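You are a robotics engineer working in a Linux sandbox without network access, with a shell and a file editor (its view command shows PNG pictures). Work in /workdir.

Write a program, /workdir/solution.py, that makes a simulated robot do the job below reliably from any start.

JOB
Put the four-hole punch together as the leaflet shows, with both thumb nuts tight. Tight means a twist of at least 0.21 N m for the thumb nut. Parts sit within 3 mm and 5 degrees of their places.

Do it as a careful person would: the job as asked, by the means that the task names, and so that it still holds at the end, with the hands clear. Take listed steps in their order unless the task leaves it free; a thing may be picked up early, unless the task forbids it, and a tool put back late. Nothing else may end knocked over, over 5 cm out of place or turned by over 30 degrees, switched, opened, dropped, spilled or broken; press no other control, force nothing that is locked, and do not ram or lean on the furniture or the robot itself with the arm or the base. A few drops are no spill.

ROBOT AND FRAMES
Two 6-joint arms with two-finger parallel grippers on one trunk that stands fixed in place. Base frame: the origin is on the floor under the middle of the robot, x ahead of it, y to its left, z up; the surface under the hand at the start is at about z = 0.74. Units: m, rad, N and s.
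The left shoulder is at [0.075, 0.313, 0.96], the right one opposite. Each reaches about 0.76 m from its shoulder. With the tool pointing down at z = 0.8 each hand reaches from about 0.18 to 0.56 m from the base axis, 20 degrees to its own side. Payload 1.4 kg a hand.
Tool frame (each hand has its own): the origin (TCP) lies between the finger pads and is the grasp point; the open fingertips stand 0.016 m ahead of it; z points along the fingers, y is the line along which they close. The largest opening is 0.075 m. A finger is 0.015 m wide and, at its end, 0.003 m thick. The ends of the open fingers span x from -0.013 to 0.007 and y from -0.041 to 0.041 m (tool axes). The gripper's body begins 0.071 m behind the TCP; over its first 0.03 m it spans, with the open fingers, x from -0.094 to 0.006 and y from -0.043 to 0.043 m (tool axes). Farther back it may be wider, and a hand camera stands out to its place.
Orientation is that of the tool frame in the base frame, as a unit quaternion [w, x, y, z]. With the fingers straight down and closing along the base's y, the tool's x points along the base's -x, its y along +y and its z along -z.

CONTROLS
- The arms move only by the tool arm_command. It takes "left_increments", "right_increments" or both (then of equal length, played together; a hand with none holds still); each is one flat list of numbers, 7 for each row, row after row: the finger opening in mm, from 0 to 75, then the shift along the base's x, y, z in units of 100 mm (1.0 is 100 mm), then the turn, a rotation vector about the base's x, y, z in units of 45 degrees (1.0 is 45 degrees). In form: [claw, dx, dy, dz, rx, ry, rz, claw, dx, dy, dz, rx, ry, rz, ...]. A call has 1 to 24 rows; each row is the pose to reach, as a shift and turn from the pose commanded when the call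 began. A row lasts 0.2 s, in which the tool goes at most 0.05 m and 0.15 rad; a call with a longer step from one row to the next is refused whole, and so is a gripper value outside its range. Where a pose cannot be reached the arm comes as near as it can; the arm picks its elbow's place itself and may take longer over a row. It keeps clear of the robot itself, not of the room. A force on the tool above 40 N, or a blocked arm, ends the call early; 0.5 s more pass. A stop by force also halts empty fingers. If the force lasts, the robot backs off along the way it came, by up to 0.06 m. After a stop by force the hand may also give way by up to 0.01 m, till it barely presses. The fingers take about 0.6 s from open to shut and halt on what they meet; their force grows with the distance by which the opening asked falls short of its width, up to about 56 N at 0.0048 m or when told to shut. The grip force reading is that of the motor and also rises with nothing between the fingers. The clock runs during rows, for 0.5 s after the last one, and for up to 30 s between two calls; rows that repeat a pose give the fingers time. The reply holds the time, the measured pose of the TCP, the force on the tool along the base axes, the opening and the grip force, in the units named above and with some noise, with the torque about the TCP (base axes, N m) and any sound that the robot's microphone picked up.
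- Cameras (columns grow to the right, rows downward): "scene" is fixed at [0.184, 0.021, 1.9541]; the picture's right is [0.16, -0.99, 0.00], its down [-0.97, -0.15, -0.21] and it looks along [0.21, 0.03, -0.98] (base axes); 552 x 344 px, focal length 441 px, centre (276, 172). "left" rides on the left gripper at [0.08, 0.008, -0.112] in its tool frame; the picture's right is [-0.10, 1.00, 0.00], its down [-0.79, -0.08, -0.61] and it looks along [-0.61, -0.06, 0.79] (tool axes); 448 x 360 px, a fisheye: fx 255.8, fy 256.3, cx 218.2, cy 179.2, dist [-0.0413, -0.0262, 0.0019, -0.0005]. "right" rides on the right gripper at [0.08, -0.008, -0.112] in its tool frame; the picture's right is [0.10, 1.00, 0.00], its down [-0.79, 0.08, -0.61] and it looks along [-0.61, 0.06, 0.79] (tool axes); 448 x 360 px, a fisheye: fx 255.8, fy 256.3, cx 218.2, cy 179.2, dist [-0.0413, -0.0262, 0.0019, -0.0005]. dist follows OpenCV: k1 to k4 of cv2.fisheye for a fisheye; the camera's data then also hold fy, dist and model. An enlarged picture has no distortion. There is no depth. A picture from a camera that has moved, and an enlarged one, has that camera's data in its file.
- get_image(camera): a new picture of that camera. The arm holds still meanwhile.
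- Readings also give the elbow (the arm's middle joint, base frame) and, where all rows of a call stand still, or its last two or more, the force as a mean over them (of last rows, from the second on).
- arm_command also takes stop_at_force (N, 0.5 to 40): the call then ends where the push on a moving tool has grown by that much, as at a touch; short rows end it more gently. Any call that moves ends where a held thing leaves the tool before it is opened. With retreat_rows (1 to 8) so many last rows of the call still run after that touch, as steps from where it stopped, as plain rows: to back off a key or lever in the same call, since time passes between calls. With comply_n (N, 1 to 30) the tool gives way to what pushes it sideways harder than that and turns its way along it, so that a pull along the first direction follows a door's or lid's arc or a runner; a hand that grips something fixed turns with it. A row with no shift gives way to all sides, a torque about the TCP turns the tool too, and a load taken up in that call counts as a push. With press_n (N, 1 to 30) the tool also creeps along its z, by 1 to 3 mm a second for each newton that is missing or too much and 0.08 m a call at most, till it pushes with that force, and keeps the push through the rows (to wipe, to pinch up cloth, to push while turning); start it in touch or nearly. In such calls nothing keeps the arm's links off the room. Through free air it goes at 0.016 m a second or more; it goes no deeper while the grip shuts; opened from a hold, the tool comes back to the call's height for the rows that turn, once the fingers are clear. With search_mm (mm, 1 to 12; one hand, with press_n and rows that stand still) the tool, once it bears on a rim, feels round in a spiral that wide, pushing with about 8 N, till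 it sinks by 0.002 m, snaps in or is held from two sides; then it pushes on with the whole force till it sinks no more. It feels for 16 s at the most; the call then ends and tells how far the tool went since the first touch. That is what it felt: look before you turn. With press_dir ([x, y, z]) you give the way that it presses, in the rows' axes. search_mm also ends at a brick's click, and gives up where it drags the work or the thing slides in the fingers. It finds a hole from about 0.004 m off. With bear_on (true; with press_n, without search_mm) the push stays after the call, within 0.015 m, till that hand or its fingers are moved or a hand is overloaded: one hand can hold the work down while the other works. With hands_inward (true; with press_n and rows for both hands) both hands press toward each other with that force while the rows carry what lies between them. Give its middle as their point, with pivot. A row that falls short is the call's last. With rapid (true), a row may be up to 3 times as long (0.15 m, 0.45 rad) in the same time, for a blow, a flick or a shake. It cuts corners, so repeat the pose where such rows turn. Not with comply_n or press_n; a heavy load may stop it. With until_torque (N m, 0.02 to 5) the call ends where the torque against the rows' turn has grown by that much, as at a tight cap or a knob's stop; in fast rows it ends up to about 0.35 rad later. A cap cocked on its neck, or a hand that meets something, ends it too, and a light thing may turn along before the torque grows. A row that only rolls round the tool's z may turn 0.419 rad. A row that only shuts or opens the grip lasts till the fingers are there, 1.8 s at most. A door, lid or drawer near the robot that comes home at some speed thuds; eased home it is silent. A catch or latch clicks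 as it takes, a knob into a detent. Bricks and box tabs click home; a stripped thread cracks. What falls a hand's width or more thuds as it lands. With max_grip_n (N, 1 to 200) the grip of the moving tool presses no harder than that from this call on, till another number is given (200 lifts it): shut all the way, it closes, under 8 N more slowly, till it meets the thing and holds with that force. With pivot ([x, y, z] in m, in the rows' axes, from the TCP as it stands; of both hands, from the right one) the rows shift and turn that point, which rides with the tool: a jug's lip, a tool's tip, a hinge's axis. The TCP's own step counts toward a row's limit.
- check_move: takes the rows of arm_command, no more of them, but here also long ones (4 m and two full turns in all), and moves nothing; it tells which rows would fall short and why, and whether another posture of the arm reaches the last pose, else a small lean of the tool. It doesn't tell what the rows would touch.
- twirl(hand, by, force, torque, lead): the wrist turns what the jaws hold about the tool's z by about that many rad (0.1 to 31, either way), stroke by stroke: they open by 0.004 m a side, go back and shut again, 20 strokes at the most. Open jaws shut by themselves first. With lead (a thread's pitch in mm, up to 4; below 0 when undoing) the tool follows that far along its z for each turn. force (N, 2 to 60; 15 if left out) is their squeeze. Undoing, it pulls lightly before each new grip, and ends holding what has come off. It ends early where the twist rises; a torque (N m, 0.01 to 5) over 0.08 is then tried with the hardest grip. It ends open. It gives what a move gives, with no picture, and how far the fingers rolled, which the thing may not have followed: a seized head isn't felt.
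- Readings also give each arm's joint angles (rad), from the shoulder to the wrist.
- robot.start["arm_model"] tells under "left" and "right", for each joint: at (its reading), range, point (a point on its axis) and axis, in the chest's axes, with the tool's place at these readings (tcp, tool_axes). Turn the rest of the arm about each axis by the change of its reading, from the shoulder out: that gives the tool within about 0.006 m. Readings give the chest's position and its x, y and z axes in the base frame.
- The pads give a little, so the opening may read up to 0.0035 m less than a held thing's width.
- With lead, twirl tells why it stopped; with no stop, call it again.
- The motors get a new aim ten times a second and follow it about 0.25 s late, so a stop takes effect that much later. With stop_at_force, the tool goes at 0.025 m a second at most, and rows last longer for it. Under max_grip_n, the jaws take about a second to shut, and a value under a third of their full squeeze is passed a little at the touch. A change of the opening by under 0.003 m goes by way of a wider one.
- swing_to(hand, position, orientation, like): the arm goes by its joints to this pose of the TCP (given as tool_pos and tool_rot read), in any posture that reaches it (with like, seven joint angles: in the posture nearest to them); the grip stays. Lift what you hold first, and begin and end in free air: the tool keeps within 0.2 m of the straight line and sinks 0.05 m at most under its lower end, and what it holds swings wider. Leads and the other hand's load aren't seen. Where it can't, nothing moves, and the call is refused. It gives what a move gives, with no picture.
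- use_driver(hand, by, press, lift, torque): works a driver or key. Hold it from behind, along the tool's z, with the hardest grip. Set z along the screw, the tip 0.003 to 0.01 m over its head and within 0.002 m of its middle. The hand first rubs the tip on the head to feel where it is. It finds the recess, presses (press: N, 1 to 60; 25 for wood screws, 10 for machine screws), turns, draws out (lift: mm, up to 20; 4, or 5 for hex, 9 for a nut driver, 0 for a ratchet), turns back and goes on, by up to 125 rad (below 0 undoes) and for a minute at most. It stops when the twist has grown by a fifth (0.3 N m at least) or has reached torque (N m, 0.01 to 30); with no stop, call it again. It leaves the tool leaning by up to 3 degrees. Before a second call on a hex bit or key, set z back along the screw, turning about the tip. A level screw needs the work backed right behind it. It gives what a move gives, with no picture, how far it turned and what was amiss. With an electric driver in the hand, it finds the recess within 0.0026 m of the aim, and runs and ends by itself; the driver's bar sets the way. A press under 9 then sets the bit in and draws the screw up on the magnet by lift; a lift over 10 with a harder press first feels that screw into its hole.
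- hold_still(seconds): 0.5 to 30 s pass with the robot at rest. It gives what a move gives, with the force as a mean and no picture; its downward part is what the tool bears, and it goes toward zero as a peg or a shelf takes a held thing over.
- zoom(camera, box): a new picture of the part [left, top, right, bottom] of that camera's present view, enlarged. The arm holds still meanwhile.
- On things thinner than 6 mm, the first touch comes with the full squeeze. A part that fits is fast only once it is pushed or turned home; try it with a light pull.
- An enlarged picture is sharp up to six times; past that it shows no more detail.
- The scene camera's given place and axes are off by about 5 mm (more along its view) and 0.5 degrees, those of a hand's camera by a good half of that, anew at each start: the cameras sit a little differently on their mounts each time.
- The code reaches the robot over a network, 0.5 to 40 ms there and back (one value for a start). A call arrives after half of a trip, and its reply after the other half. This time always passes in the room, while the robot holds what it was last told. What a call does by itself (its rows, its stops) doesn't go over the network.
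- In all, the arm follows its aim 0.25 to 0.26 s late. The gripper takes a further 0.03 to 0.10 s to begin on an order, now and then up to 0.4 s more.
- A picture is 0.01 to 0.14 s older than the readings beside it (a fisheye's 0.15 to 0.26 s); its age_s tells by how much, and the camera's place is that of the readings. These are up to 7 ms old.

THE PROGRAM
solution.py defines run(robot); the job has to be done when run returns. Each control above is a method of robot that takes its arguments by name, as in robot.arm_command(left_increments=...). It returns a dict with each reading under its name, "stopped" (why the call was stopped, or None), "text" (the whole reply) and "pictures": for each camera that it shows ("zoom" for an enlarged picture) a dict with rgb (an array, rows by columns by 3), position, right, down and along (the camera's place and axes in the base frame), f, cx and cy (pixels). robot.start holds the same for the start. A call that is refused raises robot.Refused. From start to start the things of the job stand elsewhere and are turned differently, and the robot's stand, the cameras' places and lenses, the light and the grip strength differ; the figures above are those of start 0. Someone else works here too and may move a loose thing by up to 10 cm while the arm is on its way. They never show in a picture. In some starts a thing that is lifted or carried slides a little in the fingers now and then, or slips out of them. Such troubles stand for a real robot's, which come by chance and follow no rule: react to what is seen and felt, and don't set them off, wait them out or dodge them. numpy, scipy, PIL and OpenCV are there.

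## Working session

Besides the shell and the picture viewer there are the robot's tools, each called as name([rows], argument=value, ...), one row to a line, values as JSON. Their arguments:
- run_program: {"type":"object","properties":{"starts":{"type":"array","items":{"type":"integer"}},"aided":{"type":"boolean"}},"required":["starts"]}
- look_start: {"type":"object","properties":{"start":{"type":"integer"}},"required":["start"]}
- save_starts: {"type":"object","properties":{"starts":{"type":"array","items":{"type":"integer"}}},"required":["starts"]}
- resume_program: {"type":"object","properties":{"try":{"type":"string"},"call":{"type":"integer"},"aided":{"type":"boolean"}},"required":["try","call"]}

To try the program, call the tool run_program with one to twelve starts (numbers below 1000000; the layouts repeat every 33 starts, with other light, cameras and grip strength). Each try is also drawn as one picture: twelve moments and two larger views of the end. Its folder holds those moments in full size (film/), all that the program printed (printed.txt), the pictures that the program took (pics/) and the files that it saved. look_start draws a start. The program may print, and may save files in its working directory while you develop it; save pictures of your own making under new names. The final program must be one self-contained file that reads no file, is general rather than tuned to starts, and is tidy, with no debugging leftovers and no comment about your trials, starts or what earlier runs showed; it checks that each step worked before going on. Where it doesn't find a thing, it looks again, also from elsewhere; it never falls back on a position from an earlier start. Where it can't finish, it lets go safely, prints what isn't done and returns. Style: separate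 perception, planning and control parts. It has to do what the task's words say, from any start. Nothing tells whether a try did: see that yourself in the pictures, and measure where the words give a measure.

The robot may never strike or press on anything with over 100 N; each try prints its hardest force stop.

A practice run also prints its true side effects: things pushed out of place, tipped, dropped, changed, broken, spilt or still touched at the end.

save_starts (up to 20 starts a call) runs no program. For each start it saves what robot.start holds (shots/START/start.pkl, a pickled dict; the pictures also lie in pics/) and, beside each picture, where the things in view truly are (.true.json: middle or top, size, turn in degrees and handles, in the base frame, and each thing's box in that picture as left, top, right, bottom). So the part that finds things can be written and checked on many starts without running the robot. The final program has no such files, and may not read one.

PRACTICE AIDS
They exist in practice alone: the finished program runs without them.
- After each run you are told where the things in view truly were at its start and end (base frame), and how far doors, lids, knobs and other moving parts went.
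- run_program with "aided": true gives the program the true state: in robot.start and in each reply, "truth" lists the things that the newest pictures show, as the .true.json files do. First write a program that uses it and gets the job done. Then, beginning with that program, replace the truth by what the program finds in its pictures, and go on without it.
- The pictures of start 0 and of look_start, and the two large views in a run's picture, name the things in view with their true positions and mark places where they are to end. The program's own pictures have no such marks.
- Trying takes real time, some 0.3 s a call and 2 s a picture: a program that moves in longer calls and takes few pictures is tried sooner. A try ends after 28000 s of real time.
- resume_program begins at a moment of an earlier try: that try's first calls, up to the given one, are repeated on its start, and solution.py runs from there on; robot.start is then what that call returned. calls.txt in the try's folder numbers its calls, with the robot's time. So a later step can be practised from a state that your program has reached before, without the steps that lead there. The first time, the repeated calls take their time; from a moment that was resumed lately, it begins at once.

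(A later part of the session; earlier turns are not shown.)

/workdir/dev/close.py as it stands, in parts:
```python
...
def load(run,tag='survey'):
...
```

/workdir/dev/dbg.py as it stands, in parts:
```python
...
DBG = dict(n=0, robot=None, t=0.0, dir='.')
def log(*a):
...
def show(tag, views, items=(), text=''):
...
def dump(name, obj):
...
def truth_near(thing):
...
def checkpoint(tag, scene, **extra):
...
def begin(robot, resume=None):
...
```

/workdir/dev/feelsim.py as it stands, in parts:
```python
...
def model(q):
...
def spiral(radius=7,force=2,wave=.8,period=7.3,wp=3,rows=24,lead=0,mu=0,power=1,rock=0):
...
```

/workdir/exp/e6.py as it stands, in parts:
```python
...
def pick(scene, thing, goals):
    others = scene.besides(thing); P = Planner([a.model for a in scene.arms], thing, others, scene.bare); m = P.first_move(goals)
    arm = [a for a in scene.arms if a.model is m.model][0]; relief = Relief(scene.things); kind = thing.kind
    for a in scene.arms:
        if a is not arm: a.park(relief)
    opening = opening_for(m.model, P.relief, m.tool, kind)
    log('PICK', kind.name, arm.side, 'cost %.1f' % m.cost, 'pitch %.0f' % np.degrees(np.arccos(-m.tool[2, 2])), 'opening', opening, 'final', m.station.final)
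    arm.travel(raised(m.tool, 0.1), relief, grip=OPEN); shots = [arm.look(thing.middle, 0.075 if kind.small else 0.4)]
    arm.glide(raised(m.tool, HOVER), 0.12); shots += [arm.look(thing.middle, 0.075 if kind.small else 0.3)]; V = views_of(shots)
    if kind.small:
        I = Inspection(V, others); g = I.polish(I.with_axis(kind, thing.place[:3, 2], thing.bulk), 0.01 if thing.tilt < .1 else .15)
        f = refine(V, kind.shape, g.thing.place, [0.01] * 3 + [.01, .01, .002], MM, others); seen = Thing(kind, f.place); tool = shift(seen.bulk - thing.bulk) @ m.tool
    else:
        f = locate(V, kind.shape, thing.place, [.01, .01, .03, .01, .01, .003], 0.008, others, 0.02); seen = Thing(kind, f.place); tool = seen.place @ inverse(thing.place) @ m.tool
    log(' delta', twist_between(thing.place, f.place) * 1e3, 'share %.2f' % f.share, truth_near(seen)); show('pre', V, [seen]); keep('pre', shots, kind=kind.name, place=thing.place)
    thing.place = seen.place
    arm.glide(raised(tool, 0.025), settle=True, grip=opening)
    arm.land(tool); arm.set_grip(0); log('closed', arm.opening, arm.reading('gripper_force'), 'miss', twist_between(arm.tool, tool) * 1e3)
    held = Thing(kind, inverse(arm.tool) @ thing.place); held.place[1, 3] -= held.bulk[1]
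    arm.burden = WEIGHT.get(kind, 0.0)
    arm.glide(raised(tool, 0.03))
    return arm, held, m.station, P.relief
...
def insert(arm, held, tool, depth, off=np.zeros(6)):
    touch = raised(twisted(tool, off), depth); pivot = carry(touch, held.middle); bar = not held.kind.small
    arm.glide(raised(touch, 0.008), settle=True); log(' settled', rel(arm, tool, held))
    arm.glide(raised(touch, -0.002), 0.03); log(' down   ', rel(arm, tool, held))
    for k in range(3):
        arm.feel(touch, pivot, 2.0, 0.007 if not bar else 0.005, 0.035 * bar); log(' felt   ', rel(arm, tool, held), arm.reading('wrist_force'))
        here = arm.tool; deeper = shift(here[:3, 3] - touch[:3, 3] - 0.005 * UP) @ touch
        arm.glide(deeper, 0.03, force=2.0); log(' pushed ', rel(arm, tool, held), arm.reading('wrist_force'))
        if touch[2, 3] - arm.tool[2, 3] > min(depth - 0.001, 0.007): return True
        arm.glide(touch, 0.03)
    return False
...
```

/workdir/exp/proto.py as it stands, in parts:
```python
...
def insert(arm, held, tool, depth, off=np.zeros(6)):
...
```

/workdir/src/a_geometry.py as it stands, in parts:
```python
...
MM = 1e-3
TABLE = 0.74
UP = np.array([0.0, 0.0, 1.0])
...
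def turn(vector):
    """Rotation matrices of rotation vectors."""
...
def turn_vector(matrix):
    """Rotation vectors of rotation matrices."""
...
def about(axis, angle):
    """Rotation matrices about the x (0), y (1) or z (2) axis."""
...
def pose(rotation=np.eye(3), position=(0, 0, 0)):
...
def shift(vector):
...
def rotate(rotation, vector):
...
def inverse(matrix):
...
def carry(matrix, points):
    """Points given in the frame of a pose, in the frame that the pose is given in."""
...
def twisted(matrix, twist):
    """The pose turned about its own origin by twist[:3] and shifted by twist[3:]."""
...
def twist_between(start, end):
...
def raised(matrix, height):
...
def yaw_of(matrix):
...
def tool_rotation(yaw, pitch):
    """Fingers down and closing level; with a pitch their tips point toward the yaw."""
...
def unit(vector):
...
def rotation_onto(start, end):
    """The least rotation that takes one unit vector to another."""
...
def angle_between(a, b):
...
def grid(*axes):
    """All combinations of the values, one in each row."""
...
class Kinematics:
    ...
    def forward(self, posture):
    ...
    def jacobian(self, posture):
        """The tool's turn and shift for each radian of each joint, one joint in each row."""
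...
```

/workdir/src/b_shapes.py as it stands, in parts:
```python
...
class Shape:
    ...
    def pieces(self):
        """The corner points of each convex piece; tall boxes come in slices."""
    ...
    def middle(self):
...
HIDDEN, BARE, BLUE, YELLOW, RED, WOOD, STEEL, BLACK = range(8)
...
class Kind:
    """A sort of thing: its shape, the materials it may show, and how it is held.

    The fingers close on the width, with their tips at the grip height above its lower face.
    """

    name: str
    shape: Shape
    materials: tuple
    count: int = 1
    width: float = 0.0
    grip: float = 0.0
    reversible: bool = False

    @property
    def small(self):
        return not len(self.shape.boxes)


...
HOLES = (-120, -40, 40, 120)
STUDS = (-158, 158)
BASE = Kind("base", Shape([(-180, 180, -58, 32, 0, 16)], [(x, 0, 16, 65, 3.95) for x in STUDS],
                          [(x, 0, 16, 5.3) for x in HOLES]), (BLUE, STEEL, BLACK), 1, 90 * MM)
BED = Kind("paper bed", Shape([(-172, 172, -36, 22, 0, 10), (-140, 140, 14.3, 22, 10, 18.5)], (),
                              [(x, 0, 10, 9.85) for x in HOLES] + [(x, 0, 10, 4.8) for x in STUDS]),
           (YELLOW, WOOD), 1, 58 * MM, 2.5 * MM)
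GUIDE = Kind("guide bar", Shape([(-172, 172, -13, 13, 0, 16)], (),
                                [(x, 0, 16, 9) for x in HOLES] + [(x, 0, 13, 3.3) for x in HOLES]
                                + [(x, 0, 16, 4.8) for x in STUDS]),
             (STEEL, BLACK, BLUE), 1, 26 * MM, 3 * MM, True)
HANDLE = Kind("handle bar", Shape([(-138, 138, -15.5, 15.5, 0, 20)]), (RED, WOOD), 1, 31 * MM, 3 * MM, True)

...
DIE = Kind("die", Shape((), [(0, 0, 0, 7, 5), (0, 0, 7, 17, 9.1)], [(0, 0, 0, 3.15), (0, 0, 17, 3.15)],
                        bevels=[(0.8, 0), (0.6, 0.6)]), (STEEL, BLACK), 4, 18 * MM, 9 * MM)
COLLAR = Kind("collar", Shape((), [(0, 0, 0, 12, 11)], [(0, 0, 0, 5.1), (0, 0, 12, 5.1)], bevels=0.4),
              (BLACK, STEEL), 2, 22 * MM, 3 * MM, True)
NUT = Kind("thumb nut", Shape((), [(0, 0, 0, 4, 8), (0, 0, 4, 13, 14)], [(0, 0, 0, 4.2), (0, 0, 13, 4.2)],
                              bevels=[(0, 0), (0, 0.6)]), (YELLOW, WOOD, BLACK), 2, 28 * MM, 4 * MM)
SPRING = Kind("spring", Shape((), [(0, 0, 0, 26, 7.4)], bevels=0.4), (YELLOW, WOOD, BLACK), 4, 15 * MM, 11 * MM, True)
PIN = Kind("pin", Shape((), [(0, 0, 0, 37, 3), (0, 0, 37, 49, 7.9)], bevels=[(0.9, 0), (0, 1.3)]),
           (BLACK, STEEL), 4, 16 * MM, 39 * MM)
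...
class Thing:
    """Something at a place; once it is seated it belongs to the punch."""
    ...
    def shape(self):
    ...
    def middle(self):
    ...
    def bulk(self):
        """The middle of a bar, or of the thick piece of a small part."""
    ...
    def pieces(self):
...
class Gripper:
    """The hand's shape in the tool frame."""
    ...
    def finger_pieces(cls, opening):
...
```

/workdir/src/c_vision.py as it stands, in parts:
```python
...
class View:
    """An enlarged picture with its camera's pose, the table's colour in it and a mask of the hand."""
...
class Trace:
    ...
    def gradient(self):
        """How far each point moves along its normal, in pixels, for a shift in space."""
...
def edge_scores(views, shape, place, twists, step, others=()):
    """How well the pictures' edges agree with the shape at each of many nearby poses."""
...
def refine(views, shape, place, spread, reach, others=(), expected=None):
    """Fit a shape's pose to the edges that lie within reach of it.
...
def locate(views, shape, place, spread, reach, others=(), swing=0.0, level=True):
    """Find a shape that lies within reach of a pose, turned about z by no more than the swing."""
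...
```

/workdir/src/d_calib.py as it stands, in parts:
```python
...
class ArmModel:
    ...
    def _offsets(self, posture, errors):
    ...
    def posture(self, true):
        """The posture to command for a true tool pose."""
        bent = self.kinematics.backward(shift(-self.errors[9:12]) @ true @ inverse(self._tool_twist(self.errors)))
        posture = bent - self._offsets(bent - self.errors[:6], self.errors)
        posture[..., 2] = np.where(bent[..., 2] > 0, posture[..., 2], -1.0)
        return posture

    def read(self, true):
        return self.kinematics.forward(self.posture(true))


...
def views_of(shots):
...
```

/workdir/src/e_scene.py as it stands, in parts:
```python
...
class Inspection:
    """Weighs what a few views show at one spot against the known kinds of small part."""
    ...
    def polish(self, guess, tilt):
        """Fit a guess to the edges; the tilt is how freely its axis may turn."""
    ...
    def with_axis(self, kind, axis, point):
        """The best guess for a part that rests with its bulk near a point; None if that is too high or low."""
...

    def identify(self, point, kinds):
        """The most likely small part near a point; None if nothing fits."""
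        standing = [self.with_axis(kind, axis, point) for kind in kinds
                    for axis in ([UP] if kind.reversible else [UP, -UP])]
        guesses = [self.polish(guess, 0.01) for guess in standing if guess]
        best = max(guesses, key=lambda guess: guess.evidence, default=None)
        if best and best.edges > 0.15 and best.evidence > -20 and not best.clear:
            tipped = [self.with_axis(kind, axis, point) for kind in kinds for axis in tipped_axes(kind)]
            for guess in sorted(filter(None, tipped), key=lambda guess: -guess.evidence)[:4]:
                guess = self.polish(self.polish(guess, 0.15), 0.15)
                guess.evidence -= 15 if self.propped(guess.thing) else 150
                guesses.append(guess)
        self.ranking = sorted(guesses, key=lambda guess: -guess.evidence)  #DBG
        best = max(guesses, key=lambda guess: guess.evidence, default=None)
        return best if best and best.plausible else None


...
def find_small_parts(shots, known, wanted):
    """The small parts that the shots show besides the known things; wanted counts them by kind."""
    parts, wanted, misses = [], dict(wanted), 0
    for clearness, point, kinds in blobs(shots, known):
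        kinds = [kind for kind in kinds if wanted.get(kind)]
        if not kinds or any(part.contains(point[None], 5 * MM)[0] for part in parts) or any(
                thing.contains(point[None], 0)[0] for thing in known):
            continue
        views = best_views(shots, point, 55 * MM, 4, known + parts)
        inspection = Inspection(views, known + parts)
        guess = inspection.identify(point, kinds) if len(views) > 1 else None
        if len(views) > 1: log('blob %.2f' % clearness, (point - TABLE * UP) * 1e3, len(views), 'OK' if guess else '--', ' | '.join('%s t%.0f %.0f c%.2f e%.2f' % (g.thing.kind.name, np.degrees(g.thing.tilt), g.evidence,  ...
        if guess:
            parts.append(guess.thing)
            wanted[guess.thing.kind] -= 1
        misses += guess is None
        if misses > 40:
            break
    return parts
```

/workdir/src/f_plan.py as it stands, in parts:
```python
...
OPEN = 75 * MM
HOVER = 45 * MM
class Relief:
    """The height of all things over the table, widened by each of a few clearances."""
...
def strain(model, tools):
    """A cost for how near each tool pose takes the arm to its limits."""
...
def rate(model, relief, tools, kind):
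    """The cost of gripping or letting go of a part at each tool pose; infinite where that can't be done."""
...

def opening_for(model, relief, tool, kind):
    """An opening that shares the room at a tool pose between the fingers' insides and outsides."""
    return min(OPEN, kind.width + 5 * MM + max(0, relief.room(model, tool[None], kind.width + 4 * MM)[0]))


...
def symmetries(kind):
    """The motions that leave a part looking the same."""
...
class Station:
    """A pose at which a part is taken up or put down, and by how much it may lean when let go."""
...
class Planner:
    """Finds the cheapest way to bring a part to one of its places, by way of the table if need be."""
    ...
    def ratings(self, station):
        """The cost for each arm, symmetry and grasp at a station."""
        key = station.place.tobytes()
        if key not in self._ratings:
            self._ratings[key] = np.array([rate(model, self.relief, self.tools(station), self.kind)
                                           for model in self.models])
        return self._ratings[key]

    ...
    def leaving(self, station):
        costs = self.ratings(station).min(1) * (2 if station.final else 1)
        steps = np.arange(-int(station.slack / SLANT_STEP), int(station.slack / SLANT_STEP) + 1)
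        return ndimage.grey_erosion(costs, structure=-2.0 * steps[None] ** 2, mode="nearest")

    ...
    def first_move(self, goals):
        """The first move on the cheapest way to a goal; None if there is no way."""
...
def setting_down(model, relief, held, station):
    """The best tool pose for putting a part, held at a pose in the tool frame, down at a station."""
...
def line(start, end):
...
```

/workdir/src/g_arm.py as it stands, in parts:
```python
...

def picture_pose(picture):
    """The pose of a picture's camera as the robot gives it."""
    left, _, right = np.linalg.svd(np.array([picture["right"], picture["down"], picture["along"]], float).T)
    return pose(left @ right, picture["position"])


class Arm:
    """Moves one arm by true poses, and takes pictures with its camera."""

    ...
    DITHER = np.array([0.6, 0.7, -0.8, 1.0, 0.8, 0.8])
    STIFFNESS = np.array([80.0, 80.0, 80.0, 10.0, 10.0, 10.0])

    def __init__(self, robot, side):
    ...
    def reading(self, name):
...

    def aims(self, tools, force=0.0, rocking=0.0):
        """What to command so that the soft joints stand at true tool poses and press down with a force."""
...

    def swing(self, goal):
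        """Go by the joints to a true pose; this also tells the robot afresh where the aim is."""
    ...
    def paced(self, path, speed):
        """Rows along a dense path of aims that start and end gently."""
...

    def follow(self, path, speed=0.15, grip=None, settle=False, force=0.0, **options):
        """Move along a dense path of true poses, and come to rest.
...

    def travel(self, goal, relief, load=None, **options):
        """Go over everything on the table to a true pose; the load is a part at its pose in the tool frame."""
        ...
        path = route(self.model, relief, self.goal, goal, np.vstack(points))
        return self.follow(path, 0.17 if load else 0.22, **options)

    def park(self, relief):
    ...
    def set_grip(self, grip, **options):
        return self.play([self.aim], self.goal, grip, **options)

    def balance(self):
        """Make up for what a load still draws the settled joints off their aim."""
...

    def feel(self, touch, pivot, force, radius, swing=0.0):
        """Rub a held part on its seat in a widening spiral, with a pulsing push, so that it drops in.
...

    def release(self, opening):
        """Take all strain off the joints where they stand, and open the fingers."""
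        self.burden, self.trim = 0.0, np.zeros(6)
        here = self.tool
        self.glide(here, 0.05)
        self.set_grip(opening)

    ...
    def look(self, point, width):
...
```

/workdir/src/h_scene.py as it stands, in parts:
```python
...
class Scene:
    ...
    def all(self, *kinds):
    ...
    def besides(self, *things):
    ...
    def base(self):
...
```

```bash
cd /workdir && cat > /tmp/p1.txt <<'E'
spiral(6,3.5,0,lead=.007,mu=.35,rows=48)
spiral(6,3.5,0,period=11,lead=.007,mu=.35,rows=48)
spiral(6,5,0,period=9,lead=.007,mu=.35,rows=48)
spiral(6,3.5,0,period=9,lead=.007,mu=.2,rows=48)
E
cat > /tmp/p2.txt <<'E'
spiral(6,3.5,0,period=9,lead=.007,mu=.35,rows=72)
spiral(5,3.5,0,period=9,lead=.007,mu=.35,rows=24)
spiral(6,3.5,0,period=9,lead=.0,mu=.35,rows=48,rock=.008)
spiral(4,3.5,0,period=9,lead=.007,mu=.35,rows=48)
E
export OMP_NUM_THREADS=1; (python3 dev/feelsim.py /tmp/p1.txt > /tmp/o1.txt &) ; python3 dev/feelsim.py /tmp/p2.txt > /tmp/o2.txt; sleep 5; cat /tmp/o1.txt /tmp/o2.txt
```

```text
spiral(6,3.5,0,lead=.007,mu=.35,rows=48)                     r [89. 77. 71. 62. 53.] post [70. 67. 85. 88. 77. 60. 77.] mu [94. 90. 41.]
spiral(6,3.5,0,period=11,lead=.007,mu=.35,rows=48)           r [85. 76. 68. 61. 58.] post [74. 66. 79. 85. 77. 57. 71.] mu [89. 93. 37.]
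spiral(6,5,0,period=9,lead=.007,mu=.35,rows=48)              r [86. 71. 70. 60. 56.] post [71. 75. 78. 78. 69. 62. 68.] mu [97. 91. 27.]
spiral(6,3.5,0,period=9,lead=.007,mu=.2,rows=48)             r [84. 65. 55. 46. 34.] post [56. 65. 69. 77. 59. 48. 65.] mu [96. 68. 23.]
spiral(6,3.5,0,period=9,lead=.007,mu=.35,rows=72)            r [89. 75. 69. 66. 58.] post [72. 69. 82. 83. 77. 61. 78.] mu [94. 93. 37.]
spiral(5,3.5,0,period=9,lead=.007,mu=.35,rows=24)            r [63. 60. 55. 45. 37.] post [52. 59. 58. 66. 59. 47. 48.] mu [71. 73. 23.]
spiral(6,3.5,0,period=9,lead=.0,mu=.35,rows=48,rock=.008)    r [95. 77. 61. 51. 35.] post [67. 69. 77. 75. 73. 59. 76.] mu [96. 77. 39.]
spiral(4,3.5,0,period=9,lead=.007,mu=.35,rows=48)            r [85. 68. 58. 44. 34.] post [58. 59. 69. 74. 66. 51. 70.] mu [95. 75. 22.]
```

```bash
cd /workdir && cat > /tmp/p1.txt <<'E'
spiral(6,2.5,0,period=9,lead=.007,mu=.6,rows=48)
spiral(6,2.5,0,period=9,lead=.007,mu=.9,rows=48)
spiral(8,2.5,0,period=9,lead=.0,mu=.5,rows=48,rock=.008)
spiral(8,1.5,0,period=9,lead=.0,mu=.5,rows=48,rock=.012)
E
cat > /tmp/p2.txt <<'E'
spiral(6,1.5,0,period=9,lead=.007,mu=.6,rows=48)
spiral(6,3.5,0,period=9,lead=.007,mu=.6,rows=48)
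spiral(7,2.5,0,period=9,lead=.004,mu=.6,rows=48,rock=.005)
spiral(8,2.5,0,period=13,lead=.0,mu=.5,rows=48,rock=.015)
E
export OMP_NUM_THREADS=1; (python3 dev/feelsim.py /tmp/p1.txt > /tmp/o1.txt &) ; python3 dev/feelsim.py /tmp/p2.txt > /tmp/o2.txt; sleep 5; cat /tmp/o1.txt /tmp/o2.txt
```

```text
spiral(6,2.5,0,period=9,lead=.007,mu=.6,rows=48)             r [73. 80. 76. 74. 67.] post [78. 66. 90. 90. 70. 56. 79.] mu [67. 82. 78.]
spiral(6,2.5,0,period=9,lead=.007,mu=.9,rows=48)             r [47. 53. 59. 59. 56.] post [58. 57. 58. 59. 54. 44. 50.] mu [38. 53. 72.]
spiral(8,2.5,0,period=9,lead=.0,mu=.5,rows=48,rock=.008)     r [92. 80. 71. 62. 56.] post [76. 56. 83. 92. 82. 59. 84.] mu [83. 80. 66.]
spiral(8,1.5,0,period=9,lead=.0,mu=.5,rows=48,rock=.012)     r [64. 60. 49. 43. 29.] post [57. 23. 54. 69. 69. 32. 75.] mu [46. 56. 61.]
spiral(6,1.5,0,period=9,lead=.007,mu=.6,rows=48)             r [64. 62. 66. 60. 44.] post [72. 41. 67. 82. 60. 38. 82.] mu [54. 67. 68.]
spiral(6,3.5,0,period=9,lead=.007,mu=.6,rows=48)             r [80. 83. 80. 80. 76.] post [79. 83. 93. 95. 78. 62. 76.] mu [71. 88. 84.]
spiral(7,2.5,0,period=9,lead=.004,mu=.6,rows=48,rock=.005)   r [83. 80. 77. 68. 54.] post [78. 64. 86. 91. 83. 56. 82.] mu [71. 84. 76.]
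spiral(8,2.5,0,period=13,lead=.0,mu=.5,rows=48,rock=.015)    r [77. 72. 69. 64. 57.] post [72. 51. 76. 86. 73. 57. 77.] mu [61. 77. 73.]
```

```bash
cd /workdir && cat > /tmp/r.py <<'E'
import sys; sys.path.insert(0,'/workdir/dev'); import lib, close
from sol import *
scene=close.load('019_start7'); a=scene.arms[0]; K=a.kinematics
print(np.degrees(K.low),np.degrees(K.high),K.tool*1e3,K.drop,K.upper,K.fore,K.offset)
yaws=np.radians(np.arange(-180,180,10))
for r in (0.3,0.4,0.45,0.48,0.5,0.52):
  for p in (0,5,10,15):
    T=pose(tool_rotation(yaws,np.radians(p)),K.shoulder*[1,1,0]+[r,0,TABLE+0.068])
    s=strain(a.model,T); print(r,p,''.join('.' if np.isinf(x) else str(min(9,int(x))) for x in s))
print(a.model.errors*1e3, scene.arms[1].model.errors*1e3)
E
OMP_NUM_THREADS=1 python3 /tmp/r.py
```

```text
[-173.   -88.   -11.8  -88.   -88.  -118. ] [148.  118.  161.2  88.   88.  118. ] [ 44.1  -0.  166.3] 0.07407804912139354 0.2639547105298587 0.25230437457217064 0.02002619759049798
0.3 0 ......1000000000000000000000000.....
0.3 5 .......000000000000000000000000.....
0.3 10 .......000000000000000000000002.....
0.3 15 .......10000000000000000000000......
0.4 0 ......9000000000000000000000000.....
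0.4 5 .......000000000000000000000001.....
0.4 10 .......000000000000000000000009.....
0.4 15 .......10000000000000000000000......
0.45 0 .......000000000000000000000000.....
0.45 5 .......000000000000000000000001.....
0.45 10 .......000000000000000000000009.....
0.45 15 .......10000000000000000000000......
0.48 0 .......000000000000000000000001.....
0.48 5 .......000000000000000000000002.....
0.48 10 .......00000000000000000000000......
0.48 15 .......10000000000000000000000......
0.5 0 .......000000000011100000000001.....
0.5 5 .......000000000000000000000002.....
0.5 10 .......00000000000000000000000......
0.5 15 .......10000000000000000000000......
0.52 0 .......0000002.........20000001.....
0.52 5 .......000000000000000000000003.....
0.52 10 .......10000000000000000000000......
0.52 15 .......10000000000000000000000......
[  2.7  -0.   -2.5 115.1  -9.4  31.   24.3  16.8  19.4  26.6  -3.1  -9.1   0.9  -0.3  -0.3   1.8  -0.4  -2.6] [ -1.7  -1.6   2.2 -45.2 -15.8   4.5  30.2  12.6  13.5 -11.7  -1.2   1.1  -3.2  -6.4  -0.    0.7  -0.1  -1.1]
```

```bash
cd /workdir && python3 - <<'E'
import re
def sub(f,a,b,n=1):
    s=open(f).read(); assert s.count(a)>=1,(f,a); open(f,'w').write(s.replace(a,b) if n==0 else s.replace(a,b,n))
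sub('src/d_calib.py','''        posture = bent - self._offsets(bent - self.errors[:6], self.errors)
        posture[..., 2] = np.where(bent[..., 2] > 0, posture[..., 2], -1.0)
        return posture

    def read(self, true):
        return self.kinematics.forward(self.posture(true))
''','''        return bent - self._offsets(bent - self.errors[:6], self.errors)
''')
sub('src/b_shapes.py','''    reversible: bool = False

    @property
    def small''','''    reversible: bool = False
    weight: float = 0.0

    @property
    def small''')
sub('src/b_shapes.py','(YELLOW, WOOD), 1, 58 * MM, 2.5 * MM)','(YELLOW, WOOD), 1, 58 * MM, 2.5 * MM, weight=2.0)')
sub('src/b_shapes.py','1, 26 * MM, 3 * MM, True)','1, 26 * MM, 3 * MM, True, weight=3.0)')
sub('src/b_shapes.py','(RED, WOOD), 1, 31 * MM, 3 * MM, True)','(RED, WOOD), 1, 31 * MM, 3 * MM, True,\n              weight=1.5)')
sub('src/f_plan.py','''            self._ratings[key] = np.array([rate(model, self.relief, self.tools(station), self.kind)
                                           for model in self.models])
''','''            tools = self.tools(station)
            self._ratings[key] = np.array([rate(model, self.relief, tools, self.kind) for model in self.models])
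            if station.final:
                self._ratings[key] = 2 * self._ratings[key] + awkwardness(tools, self.kind)
''')
sub('src/f_plan.py',"costs = self.ratings(station).min(1) * (2 if station.final else 1)","costs = self.ratings(station).min(1)")
sub('src/f_plan.py','''def opening_for(''','''def awkwardness(tools, kind):
    """A cost for fitting a part with a leaning hand, which sees its seat badly and can't turn a nut."""
    lean = angle_between(tools[..., :3, 2], -UP)
    return np.where(lean < 0.2, (lean / 0.08) ** 2, np.inf) if kind is NUT else (lean / 0.3) ** 2


def opening_for(''')
s=open('src/g_arm.py').read()
a=s.index('    def aims(self'); b=s.index('    def swing(self')
s=s[:a]+'''    def aims(self, tools, push=np.zeros(3), extra=0.0):
        """What to command so that the soft joints stand at true tool poses and exert a push.

        The extra is added to the joints' angles.
        """
        postures = self.model.posture(tools)
        torques = self.kinematics.jacobian(postures)[..., 3:] @ (push + self.burden * UP)[..., None]
        return self.kinematics.forward(postures + torques[..., 0] / self.STIFFNESS + self.trim + extra)

    def play(self, aims, goal, grip=None, **options):
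        """Run rows through aims that lead to a true pose."""
        self.grip = self.grip if grip is None else grip
        for first in range(0, len(aims), self.ROWS):
            chunk = np.asarray(aims[first:first + self.ROWS])
            twists = twist_between(self.aim, chunk)
            rows = np.c_[np.full(len(chunk), self.grip / MM), twists[:, 3:] * 10, twists[:, :3] * 4 / np.pi]
            self.reply = self.robot.arm_command(**{f"{self.side}_increments": rows.ravel().tolist()}, **options)
            if self.reply["stopped"]:
                self.aim, self.goal = self.read, self.tool
                raise Setback(f"the {self.side} arm was stopped: {self.reply['stopped']}")
            self.aim = chunk[-1]
        self.goal = goal

'''+s[b:]
a=s.index('    def follow(self'); b=s.index('    def travel(self')
s=s[:a]+'''    def follow(self, path, speed=0.15, grip=None, settle=False, press=0.0, **options):
        """Move along a dense path of true poses, pressing down with a force, and come to rest.

        To settle, every joint is rocked ever less about its aim, so that friction leaves it there.
        """
        rocking = 0.015 * np.repeat((-1.0) ** np.arange(8) * np.linspace(1, 0.25, 8), 2) if settle else [0.0]
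        rest = self.aims(path[-1], -press * UP, np.outer(np.r_[rocking, 0.0], self.DITHER))
        self.play(np.concatenate([self.paced(self.aims(path, -press * UP), speed), rest]), path[-1], grip, **options)

    def glide(self, goal, speed=0.08, **options):
        """Move straight to a true pose."""
        self.follow(line(self.goal, goal), speed, **options)

    def rise(self, height, speed=0.08, **options):
        self.glide(raised(self.goal, height), speed, **options)

    def land(self, goal, speed=0.06):
        """Move straight to a true pose, then aim beyond it by what the joints' friction keeps back."""
        self.glide(goal, speed)
        miss = twist_between(self.tool, goal)
        if np.linalg.norm(miss[3:]) > 1.5 * MM:
            self.play([self.aims(twisted(goal, 0.7 * miss.clip(-0.005, 0.005)))] * 3, goal)

'''+s[b:]
s=s.replace('        return self.follow(path, 0.17','        self.follow(path, 0.17').replace('        return self.play([self.aim], self.goal, grip','        self.play([self.aim], self.goal, grip')
a=s.index('    def feel(self'); b=s.index('    def release(self')
s=s[:a]+'''    def feel(self, touch, pivot, radius, press, drag, swing=0.0, rows=48):
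        """Rub a held part on its seat in a widening spiral, so that it drops in.

        The tool pose of the first touch is given; the part also swings about the upright through the pivot.
        The aim runs ahead by what the joints' friction and the drag of the rubbing keep back.
        """
        row = np.arange(rows)
        size = np.minimum((row + 1) / (rows - 3), (rows - 1 - row) / 3)
        shifts = radius * size[:, None] * about(2, row * 2 * np.pi / 9)[..., 0]
        turns = shift(pivot) @ pose(about(2, swing * size * np.sin(row * 2 * np.pi / 5.6))) @ shift(-pivot)
        tools = shift(shifts) @ turns @ touch
        moving = (row < rows - 1)[:, None]
        pushes = drag * unit(np.gradient(shifts, axis=0)) * moving - press * UP
        lead = self.SLACK * np.clip(np.gradient(self.model.posture(tools), axis=0) / 5e-4, -1, 1) * moving
        self.play(self.aims(tools, pushes, lead), touch)

'''+s[b:]
s=s.replace('''        here = self.tool
        self.glide(here, 0.05)
''','''        self.glide(self.tool, 0.05)
''')
s=s.replace('''    STIFFNESS = np''','''    SLACK = 0.007
    STIFFNESS = np''')
s=s.replace('''def picture_pose(picture):''','''class Setback(Exception):
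    """Something went wrong that another try may put right."""


def picture_pose(picture):''')
open('src/g_arm.py','w').write(s)
E
cat > src/e_vclose.py <<'E'
from e_scene import *  #DBG


# =============================================================================
# Perception: close looks
# =============================================================================

def with_new_axis(thing, fitted):
    """The pose of a small part moved onto a fitted one, without spinning it about its axis."""
    axis, fitted = thing.place[:3, 2], Thing(thing.kind, fitted)
    rotation = rotation_onto(axis, fitted.place[:3, 2])
    return shift(fitted.bulk) @ pose(rotation) @ shift(-thing.bulk) @ thing.place


def small_part_closely(views, thing, others):
    """The pose of a loose small part, as the last of some close views shows it; None if it isn't there."""
    inspection = Inspection(views, others)
    freedom = 0.15 if abs(thing.place[2, 2]) < 0.99 else 0.01
    guess = inspection.with_axis(thing.kind, thing.place[:3, 2], thing.bulk)
    guess = guess and inspection.polish(guess, freedom)
    if guess: log(' close %.0f c%.2f e%.2f' % (guess.evidence, guess.colour, guess.edges), np.array(guess.nudges).ravel())  #DBG
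    if not (guess and guess.clear):
        guess = inspection.identify(thing.bulk, [thing.kind])
        log(' identify', ' | '.join('t%.0f %.0f c%.2f e%.2f' % (np.degrees(g.thing.tilt), g.evidence, g.colour, g.edges) for g in inspection.ranking[:3]))  #DBG
    if guess is None:
        return None
    fit = refine(views[-1:], thing.shape, guess.thing.place, [0.01] * 3 + [0.003, 0.003, 0.001], 2 * MM, others)
    log(' fit %.2f' % fit.share, twist_between(guess.thing.place, fit.place) * 1e3)  #DBG
    return with_new_axis(thing, fit.place)


def bar_closely(views, thing, others):
    """The pose of a loose bar, followed from view to view; None if it isn't there."""
    place = thing.place
    for view, reach in zip(views, (10 * MM, 3 * MM)):
        fit = locate([view], thing.shape, place, [0.01, 0.01, 0.03, reach, reach, 0.003], reach, others, 3 * reach)
        log(' bar %.2f %.0f' % (fit.share, fit.length * 1e3), twist_between(place, fit.place) * 1e3)  #DBG
        if fit.share < 0.55:
            return None
        place = fit.place
    return place


def pose_in_hand(shot, held):
    """Fit a held part, expected at a pose in the tool frame; it may have slid and swung between the pads."""
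    hand = Gripper.finger_pieces(shot.opening + 2 * MM) + Gripper.BODY.pieces[:1]
    views = [View(picture, shot.model.mount, hand=hand) for picture in shot.pictures]
    fit = locate(views, held.shape, held.place, [0.01, 0.05, 0.02, 0.003, 0.001, 0.003], 4 * MM, level=False)
    if fit.share < 0.75:
        slides = np.arange(-6, 7) * 2 * MM
        swings = np.arange(-6, 7) * (0.09 if held.kind.small else 0.025)
        twists = grid([0], swings, [0], slides, [0], slides)
        centred = shift(held.bulk) @ pose(turn(twists[:, :3]), twists[:, 3:]) @ shift(-held.bulk) @ held.place
        scores = edge_scores(views, held.shape, held.place, twist_between(held.place, centred), 2 * MM)
        scores *= 1 - 0.1 * np.square(twists / np.abs(twists).max(0).clip(MM)).sum(1)
        fits = [refine(views, held.shape, place, [0.01, 0.15, 0.02, 0.004, 0.001, 0.004], 2 * MM)
                for place in centred[np.argsort(-scores)[:8]]]
        best = max(fits, key=lambda other: other.share)
        log(' in hand wide %.2f -> %.2f' % (fit.share, best.share), twist_between(held.place, best.place) * 1e3)  #DBG
        fit = best if best.share > fit.share + 0.1 else fit
    show('held', views, [Thing(held.kind, fit.place)], '%.2f' % fit.share)  #DBG
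    return fit
E
cat > src/i_handling.py <<'E'
from h_scene import *  #DBG


# =============================================================================
# The job: taking a part up and fitting it
# =============================================================================

@dataclass(frozen=True)
class Step:
    """A step of the leaflet: where along the base its parts go, and how high their lower faces then lie.

    A part first meets its seat at the depth above that, and is lined up by the bar of the given kind.
    """

    kind: Kind
    spots: tuple
    level: float
    depth: float
    bar: Kind

    def seat(self, bar, spot):
        """A seat's pose, given the pose of the bar."""
        return bar @ shift([spot * MM, 0, self.level - (38 * MM if self.bar is GUIDE else 0)])


STEPS = (Step(DIE, HOLES, 9 * MM, 7 * MM, BASE), Step(BED, (0,), 16 * MM, 49 * MM, BASE),
         Step(COLLAR, STUDS, 26 * MM, 39 * MM, BASE), Step(GUIDE, (0,), 38 * MM, 27 * MM, BASE),
         Step(NUT, STUDS, 54 * MM, 11 * MM, BASE), Step(SPRING, HOLES, 51 * MM, 3 * MM, GUIDE),
         Step(PIN, HOLES, 40 * MM, 11 * MM, GUIDE), Step(HANDLE, (0,), 82 * MM, 7 * MM, GUIDE))


class Missing(Setback):
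    """A part isn't where it was thought to be."""


class Handling:
    """One arm's dealings with one part, from taking it up to letting it go."""

    def __init__(self, scene, arm, thing):
        self.scene, self.arm, self.thing, self.kind = scene, arm, thing, thing.kind
        self.others = scene.besides(thing)
        self.relief = Relief(self.others)
        self.held = None

    @property
    def carried(self):
        """The held part where it now is."""
        return Thing(self.kind, self.arm.tool @ self.held.place)

    @property
    def holding(self):
        return self.arm.grip == 0 and -6 * MM < self.arm.opening - self.kind.width < 1.5 * MM

    def opening_at(self, tool):
        return opening_for(self.arm.model, self.relief, tool, self.kind)

    def approach(self, tool):
        """Look at the part on the way down to a grasp, and return the grasp for where it truly is."""
        arm, thing = self.arm, self.thing
        width = 75 * MM if self.kind.small else 0.4
        arm.travel(raised(tool, 0.1), Relief(self.scene.things), grip=OPEN)
        shots = [arm.look(thing.middle, width)]
        arm.glide(raised(tool, HOVER), 0.12)
        shots.append(arm.look(thing.middle, width))
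        keep('pre', shots, kind=self.kind.name, place=thing.place)  #DBG
        place = (small_part_closely if self.kind.small else bar_closely)(views_of(shots), thing, self.others)
        show('pre', views_of(shots), [Thing(self.kind, thing.place if place is None else place)])  #DBG
        if place is None:
            raise Missing(f"the {self.kind.name} has gone from its place")
        motion = place @ inverse(thing.place)
        log(' delta', twist_between(thing.place, place) * 1e3, truth_near(Thing(self.kind, place)))  #DBG
        thing.place = place
        if np.linalg.norm(turn_vector(motion)) > 0.2:
            raise Setback(f"the {self.kind.name} lies differently")
        return motion @ tool

    def take(self, tool):
        """Grip the part and lift it."""
        arm = self.arm
        opening = self.opening_at(tool)
        tool = self.approach(tool)
        arm.glide(raised(tool, 25 * MM), settle=True, grip=opening)
        arm.land(tool)
        arm.set_grip(0)
        log(' closed', arm.opening, arm.reading('gripper_force'), 'miss', twist_between(arm.tool, tool) * 1e3)  #DBG
        if not self.holding:
            raise Setback(f"the fingers missed the {self.kind.name}")
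        self.held = Thing(self.kind, inverse(arm.tool) @ self.thing.place)
        self.held.place[1, 3] -= self.held.bulk[1]
        arm.burden = self.kind.weight
        arm.rise(30 * MM)

    def look_in_hand(self):
        """See how the part sits in the fingers."""
        width = 2.2 * max(self.kind.width, 0.6 * self.kind.shape.height) + 10 * MM if self.kind.small else 0.3
        shot = self.arm.look(self.carried.middle, width)
        keep('held', [shot], kind=self.kind.name, place=self.held.place)  #DBG
        fit = pose_in_hand(shot, self.held)
        log(' held', self.held.middle * 1e3, twist_between(self.held.place, fit.place) * 1e3, '%.2f' % fit.share, truth_near(Thing(self.kind, shot.tool @ fit.place)))  #DBG
        if fit.share > 0.4:
            self.held.place = fit.place

    def bring(self, station, height, aside=np.zeros(3)):
        """Carry the part to a height above a station, and return the tool pose for the station."""
        tool = setting_down(self.arm.model, self.relief, self.held, station)
        if tool is None:
            raise Setback(f"the {self.kind.name} can't be put down as it is held")
        self.arm.travel(shift(aside) @ raised(tool, height), self.relief, self.held, settle=not self.kind.small)
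        if not self.kind.small:
            self.arm.balance()
        return tool

    def let_go(self):
        self.thing.place = self.carried.place
        self.arm.release(self.opening_at(self.arm.goal))
        self.held = None
        self.arm.rise(HOVER)

    def put_aside(self, station):
        """Set the part down on the table."""
        self.bring(station, 25 * MM)
        self.look_in_hand()
        tool = setting_down(self.arm.model, self.relief, self.held, station)
        self.arm.glide(raised(tool, 10 * MM))
        self.arm.glide(raised(tool, -3 * MM), 0.03, press=1.0)
        self.let_go()
        self.thing.place = station.place


class Fitting:
    """Brings a held part onto its seat."""

    # Radius, push and drag of the rubbing in each try.
    RUBS = ((5 * MM, 3.0, 1.5), (6 * MM, 3.5, 2.2), (4 * MM, 3.0, 0.8), (8 * MM, 3.5, 2.0), (6 * MM, 4.5, 3.5))

    def __init__(self, handling, step, spot):
        self.handling, self.step, self.spot = handling, step, spot
        self.arm, self.kind = handling.arm, handling.kind
        self.bar = Thing(step.bar, handling.scene.all(step.bar)[0].place)
        self.punch = [thing for thing in handling.others
                      if (thing.seated or thing.kind is BASE) and thing.kind is not step.bar]

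    @property
    def seat(self):
        return self.step.seat(self.bar.place, self.spot)

    @property
    def clear(self):
        """The height over the seat at which the part is clear of everything."""
        return 37 * MM if self.kind is PIN else self.step.depth

    def look_at_bar(self, point, width, reach, hiding):
        """See where the bar that carries the seat lies from here."""
        shot = self.arm.look(point, width)
        spread = [0.005, 0.005, 1.5 * reach, reach, reach, 0.002]
        keep('ref', [shot], kind=self.kind.name, place=self.bar.place, hiding=[(t.kind.name, t.place) for t in hiding])  #DBG
        fit = locate(shot.views(), self.bar.shape, self.bar.place, spread, reach, self.punch + hiding)
        show('ref', shot.views(), [Thing(self.bar.kind, fit.place)] + self.punch + hiding, '%.2f' % fit.share)  #DBG
        log(' ref %.2f %.0f' % (fit.share, fit.length * 1e3), twist_between(self.seat, self.step.seat(fit.place, self.spot)) * 1e3, 'sd', np.sqrt(np.diag(np.linalg.inv(fit.information + np.diag(1 / np.square(spread))))) * 1e3)  #DBG
        if fit.share > 0.5:
            self.bar.place = fit.place
        return shot if fit.share > 0.5 else None

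    def tool(self):
        """The tool pose that puts the part on its seat, with the least turn from where it is."""
        now, seat = (self.arm.goal @ self.handling.held.place), self.seat
        if self.kind.small:
            flipped = now[2, 2] < 0
            upright = rotation_onto(now[:3, 2], -UP if flipped else UP) @ now[:3, :3]
            seat = pose(upright, seat[:3, 3] + flipped * self.kind.shape.height * UP)
        else:
            seat = min(seat @ symmetries(self.kind), key=lambda place: np.abs(twist_between(place, now)).sum())
        return seat @ inverse(self.handling.held.place)

    def gap(self):
        """How far the part's higher end still is above its seat."""
        if not self.kind.small:
            self.handling.look_in_hand()
        part = self.handling.carried
        ends = carry(part.place, part.shape.middle + np.outer(STUDS, [not self.kind.small, 0, 0]) * MM)
        log('  gap', (ends[:, 2] - self.seat[2, 3] - part.shape.middle[2]) * 1e3, rel(self.arm, self.tool(), self.handling.held), self.arm.reading('wrist_force'))  #DBG
        return ends[:, 2].max() - self.seat[2, 3] - part.shape.middle[2]

    def arrive(self):
        """Bring the part over its seat; a bar, which would hide it, stops beside it first."""
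        handling, seat = self.handling, self.seat
        aside = np.zeros(3) if self.kind.small else -70 * MM * handling.scene.base.place[:3, 1]
        tool = handling.bring(Station(seat, final=True), self.clear + 20 * MM, aside)
        if not self.kind.small:
            ahead = -0.1 * rotate(tool, [1, 0, 0])
            if not self.look_at_bar(seat[:3, 3] + ahead * 0.5, 0.45, 8 * MM, [handling.carried]):
                raise Setback("the punch isn't seen")
            self.arm.glide(raised(self.tool(), self.clear + 15 * MM))

    def line_up(self, first):
        self.handling.look_in_hand()
        point, carried = self.seat[:3, 3] + self.step.depth * UP, self.handling.carried
        if self.kind.small:
            if not self.look_at_bar(point, 0.16, 7 * MM, [carried]):
                raise Setback("the punch isn't seen")
        else:
            self.look_at_bar(point - 0.05 * rotate(self.arm.tool, [1, 0, 0]), 0.45, 1.5 * MM, [carried])

    def sink(self, depth, press):
        """Push the part straight down from where it has got to, aiming at a height over its seat."""
        tool = self.tool()
        self.arm.glide(shift(np.r_[self.arm.tool[:2, 3] - tool[:2, 3], depth]) @ tool, 0.035, press=press)

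    def find_way_in(self):
        """Lower the part, and rub it about until it drops into its seat."""
        arm, depth = self.arm, self.step.depth
        entered = max(depth - 4 * MM, depth / 2)
        for attempt, (radius, press, drag) in enumerate(self.RUBS):
            self.line_up(attempt == 0)
            touch = raised(self.tool(), depth)
            arm.glide(raised(touch, self.clear - depth + 8 * MM))
            arm.glide(raised(touch, 8 * MM), settle=True)
            log('  settled', rel(arm, self.tool(), self.handling.held))  #DBG
            arm.glide(raised(touch, -6 * MM), 0.03, press=2.0)
            if self.gap() < entered:
                return
            arm.feel(touch, self.handling.carried.middle, radius, press, drag, 0 if self.kind.small else 0.03)
            self.sink(depth - 6 * MM, 2.0)
            if self.gap() < entered:
                return
            self.sink(depth, 0)
            arm.glide(raised(self.tool(), self.clear + 20 * MM))
        raise Setback(f"the {self.kind.name} doesn't go into its seat")

    def push_home(self):
        self.sink(-2 * MM, 2.0)
        self.gap()  #DBG

    def check(self):
        """See, with the hand above it, whether the part has stayed on its seat."""
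        part = Thing(self.kind, self.seat)
        if not self.kind.small:
            part.place = min(self.seat @ symmetries(self.kind), key=lambda place: np.abs(twist_between(place, self.handling.thing.place)).sum())
        shot = self.look_at_bar(part.middle, 0.13 if self.kind.small else 0.45, 2.5 * MM, [part])
        part.place = self.seat
        if shot:
            spread = [0.03] * 3 + [0.003, 0.003, 0.0005 if self.kind.small else 0.005]
            fit = locate(shot.views(), part.shape, part.place, spread, 4 * MM, self.punch + [self.bar])
            show('done', shot.views(), [Thing(self.kind, fit.place)], '%.2f' % fit.share)  #DBG
            log(' done %.2f' % fit.share, twist_between(part.place, fit.place) * 1e3, truth_near(part))  #DBG
        return True
E
cat >> dev/dbg.py <<'E'
def keep(tag, shots, **kw):
    dump('%s%04d' % (tag, DBG['n'] + 1), dict(shots=[(s.model.kinematics.shoulder[1] > 0, s.posture, s.opening, s.pictures) for s in shots], truth=DBG['robot'].truth, **kw))
def rel(arm, tool, held):
    place = tool @ held.place; t = twist_between(place, arm.tool @ held.place); R = place[:3, :3] if not held.kind.small else about(2, yaw_of(tool) + np.pi)
    return np.r_[t[:3] @ R, t[3:] @ R] * 1e3
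E
cat > exp/proto.py <<'E'
def fetch(scene, step):
    bar = scene.all(step.bar)[0]
    spots = [x for x in step.spots if not any(t.seated and np.linalg.norm(t.place[:3, 3] - step.seat(bar.place, x)[:3, 3]) < .01 for t in scene.all(step.kind))]
    goals = [Station(step.seat(bar.place, x), 0, True) for x in spots]
    thing = [t for t in scene.all(step.kind) if not t.seated][0]
    while True:
        m = Planner([a.model for a in scene.arms], thing, scene.besides(thing), scene.bare).first_move(goals)
        arm = [a for a in scene.arms if a.model is m.model][0]
        for a in scene.arms:
            if a is not arm: a.park(Relief(scene.things))
        log('PICK', step.kind.name, arm.side, 'cost %.1f' % m.cost, 'pitch %.0f' % np.degrees(np.arccos(-m.tool[2, 2])), 'final', m.station.final)
        H = Handling(scene, arm, thing)
        try: H.take(m.tool)
        except Setback as e:
            log('SETBACK', e)
            if 'differently' in str(e): continue
            raise
        if m.station.final: break
        H.put_aside(m.station)
    F = Fitting(H, step, spots[[g is m.station for g in goals].index(True)]); F.arrive()
    return H, F, m
def do(scene, step, count=9):
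    for _ in [t for t in scene.all(step.kind) if not t.seated][:count]:
        H, F, m = fetch(scene, step)
        F.find_way_in(); F.push_home(); H.let_go(); F.check()
        H.thing.place, H.thing.seated = m.station.place, True
    checkpoint(step.kind.name.replace(' ', '_'), scene)
E
cat exp/proto.py > exp/e7.py; cat >> exp/e7.py <<'E'
def run(robot):
    robot, scene = begin(robot, ('025_start7', 'die'))
    try:
        for step in STEPS[1:4]: do(scene, step)
    except Setback as e: log('FAILED', e); checkpoint('failed', scene)
E
python3 build.py exp/e7.py
```

```text
2213 lines
```

resume_program(try="025_start7", call=195, aided=true)

```text
start 7: the program ran to its end; ended at 352 s after 66 calls; force stops 0; side effects: hp collar0 is still touched; picture: runs/026_start7/film.png
truly, at the start (base frame, m): punch base middle [0.486, 0.045, 0.773], turned -83.0 degrees; punch die middle [0.595, 0.223, 0.748], turned -70.0 degrees; return spring middle [0.511, 0.542, 0.753], turned 135.0 degrees; punch pin middle [0.762, -0.244, 0.764], turned 107.0 degrees; punch die middle [0.616, 0.051, 0.748], turned -55.0 degrees; return spring middle [0.369, 0.151, 0.753], turned 57.0 degrees; punch pin middle [0.717, -0.323, 0.764], turned -98.0 degrees; punch die middle [0.651, 0.466, 0.748], turned 56.0 degrees; return spring middle [0.388, 0.381, 0.759], turned -149.0 degrees; punch pin middle [0.66, -0.336, 0.764], turned -76.0 degrees; punch die middle [0.401, 0.552, 0.748], turned 179.0 degrees; return spring middle [0.503, 0.347, 0.753], turned -125.0 degrees; punch pin middle [0.399, -0.399, 0.77], turned 74.0 degrees; spacer collar middle [0.306, 0.378, 0.746], turned 159.0 degrees; spacer collar middle [0.305, 0.115, 0.746], turned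 -9.0 degrees; paper bed middle [0.485, 0.287, 0.749], turned 1.0 degrees
truly, at the end (base frame, m): punch base middle [0.486, 0.045, 0.773], turned -83.0 degrees; return spring middle [0.511, 0.542, 0.753], turned 135.0 degrees; punch pin middle [0.762, -0.244, 0.764], turned 107.0 degrees; punch die middle [0.484, 0.166, 0.759], turned -23.0 degrees; punch pin middle [0.717, -0.323, 0.764], turned -98.0 degrees; punch die middle [0.514, -0.072, 0.759], turned 8.0 degrees; return spring middle [0.388, 0.381, 0.759], turned -149.0 degrees; punch pin middle [0.66, -0.336, 0.764], turned -76.0 degrees; punch die middle [0.504, 0.007, 0.76], turned 108.0 degrees; return spring middle [0.503, 0.347, 0.753], turned -125.0 degrees; punch pin middle [0.399, -0.399, 0.77], turned 74.0 degrees; spacer collar middle [0.519, -0.105, 0.835], turned 3.0 degrees; spacer collar middle [0.479, 0.204, 0.775], turned -55.0 degrees; paper bed middle [0.493, 0.047, 0.775], turned -83.0 degrees; guide bar middle [0.491, -0.169, 0.748], turned 0.0 degrees; press bar middle [0.465, -0.243, 0.751], turned -173.0 degrees
```

```bash
cd /workdir; cat runs/026_start7/log.txt | cut -c1-190
```

```text
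    0    1  195 PICK paper bed left cost 1.3 pitch 8 final True
  235    1  199  bar 0.99 1475 [ 9.6  0.   2.4  1.  -0.1 -1.3]
  235    1  199  bar 0.94 1427 [ 8.9  1.9 -0.6  0.2 -0.2 -0.7]
  235    1  199  delta [18.6  1.9  1.8  1.2 -0.3 -2. ] truth [485. 287. 749.] tilt 0 yaw 1.0 err [ 1.3 -4.9 -1.9]
  244    1  203  closed 0.0576 59.5 miss [ 1.7  0.8 -0.3 -0.1  0.2  0.4]
  254    1  206 balance [ 0.4 -1.7  1.3  2.4 -2.5  1.3] weight [2.3 1.6 0.7]
  254    2  207  ref 1.00 412 [-0.7 -0.1  7.4  2.1 -1.5  0. ] sd [4.9 5.  3.6 1.5 7.9 2. ]
  256    2  209  held [0.2 0.  9.6] [ 3.3  0.2  0.8 -0.9 -0.2  1. ] 0.82 truth [492.  43. 830.] tilt 0 yaw -83.0 err [ 2.4 -5.9 -0.4]
  256    2  210  ref 0.00 0 [0. 0. 0. 0. 0. 0.] sd [5.  5.  2.3 1.5 1.5 2. ]
  262    2  212   settled [-0.9 -0.1 -1.   0.9 -1.  56.9]
  264    2  214  held [-0.8 -0.2 10.5] [ 3.9  8.1 -1.5  0.1 -0.1 -0. ] 0.80 truth [490.  47. 812.] tilt 1 yaw -82.0 err [ 2.1 -7.2 -1.4]
  264    2  214   gap [47.8 42.3] [-8.5 18.2  0.9 -1.7 -1.5 45. ] [-4.8, 2.6, -0.3]
  276    2  218  held [-0.8 -0.2 10.5] [ 1.4  6.9 -1.5  0.1  0.   0. ] 0.85 truth [492.  47. 802.] tilt 1 yaw -83.0 err [ 0.9 -8.4 -0.4]
  276    2  218   gap [38.6 33.7] [-7.7 16.  -4.3 -0.3 -0.7 36.1] [1.6, -1.5, -1.7]
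  278    2  220  held [-0.8 -0.2 10.5] [-0.3 60.5 -5.3  0.6 -0.  -0.3] 0.87 truth [492.  46. 791.] tilt 5 yaw -83.0 err [ 2.6 -7.8 -3.6]
  278    2  220   gap [33.4 10.4] [10.6 73.6  1.1 -0.3  0.9 22. ] [2.8, -2.2, 8.9]
  283    2  224  ref 0.93 753 [-3.4  0.8 -6.1 -0.9 -0.9  2.5] sd [3.1 4.6 1.1 0.2 1.6 0.3]
  283    2  224  done 0.97 [-38.6 -50.8   4.    0.6   0.9   8.9] truth [492.  47. 775.] tilt 3 yaw -83.0 err [ 1.7 -8.4 -7.2]
  283    2  224 CHECKPOINT paper_bed call 224
  283    2  224 PICK collar left cost 2.0 pitch 0 final True
  288    3  228  close 708 c0.91 e0.69 [ 6.5  0.  -6.6  0. ]
  288    3  228  fit 0.92 [-0.8  1.5 -0.  -0.7 -0.4 -0. ]
  288    3  228  delta [-3.5  2.4 -0.   1.5 -4.2 -3.6] truth [305. 115. 746.] tilt 0 yaw -9.0 err [ 1.2 -8.4 -0.9]
  296    3  232  closed 0.0204 59.7 miss [-0.4 -1.3  1.1  0.2  0.2 -0. ]
  300    3  235  held [-0.1 -0.  13. ] [ 0.   6.3 -0.  -0.6 -0.1  0.2] 0.95 truth [477. 201. 835.] tilt 0 yaw -55.0 err [ 1.1 -5.2 -2.2]
  300    3  236  ref 0.90 398 [-0.3  1.6  1.6  0.4 -0.2  0.8] sd [3.9 3.4 2.4 0.4 0.2 0.7]
  306    3  238   settled [ 0.9  1.  -0.5  0.1  0.5 48.5]
  308    3  239   gap [36.8 36.8] [-8.9  0.3 -0.2 -0.6 -3.5 36.8] [0.1, 0.0, 4.0]
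  320    3  242   gap [28.9 28.9] [-0.7 -3.  -0.3  1.4 -0.2 28.9] [1.6, -0.7, -0.7]
  322    3  243   gap [-0.8 -0.8] [ 4.8 -6.4 -0.3  1.4  0.5 -0.8] [-1.1, 0.7, 2.1]
  326    3  247  ref 0.91 357 [-1.7  1.9 -2.4  0.1 -1.2  0.6] sd [3.3 2.2 1.6 0.3 0.1 0.6]
  326    3  247  done 0.86 [-37.4  -4.    0.2  -0.3  -0.3   0.2] truth [479. 204. 775.] tilt 3 yaw -55.0 err [ 1.7 -6.8 -1.6]
  326    3  247 PICK collar left cost 7.5 pitch 38 final True
  335    4  252  close 703 c0.87 e0.71 [ 0.   0.   0.  -6.2]
  335    4  252  fit 0.93 [-3.2  2.4  0.   0.1 -0.9 -1.2]
  335    4  252  delta [ 7.6  6.6  0.   2.3 -0.7 -1.3] truth [306. 378. 746.] tilt 0 yaw 159.0 err [ 1.7 -4.  -1.3]
  344    4  256  closed 0.0202 59.4 miss [ 2.6  0.9  0.3  0.2  0.3 -0.8]
  352    4  260  held [ 4.   0.  14.8] [ 1.1 -8.3 -3.3  1.2 -0.1  1. ] 0.92 truth [ 519. -105.  835.] tilt 1 yaw 3.0 err [ 0.8 -9.4 -1.2]
  352    5  261  ref 0.40 369 [-1.4  1.  -3.1  0.5 -4.6  1.4] sd [4.3 4.2 3.5 0.5 0.7 0.9]
  352    5  261 FAILED the punch isn't seen
  352    5  261 CHECKPOINT failed call 261
```

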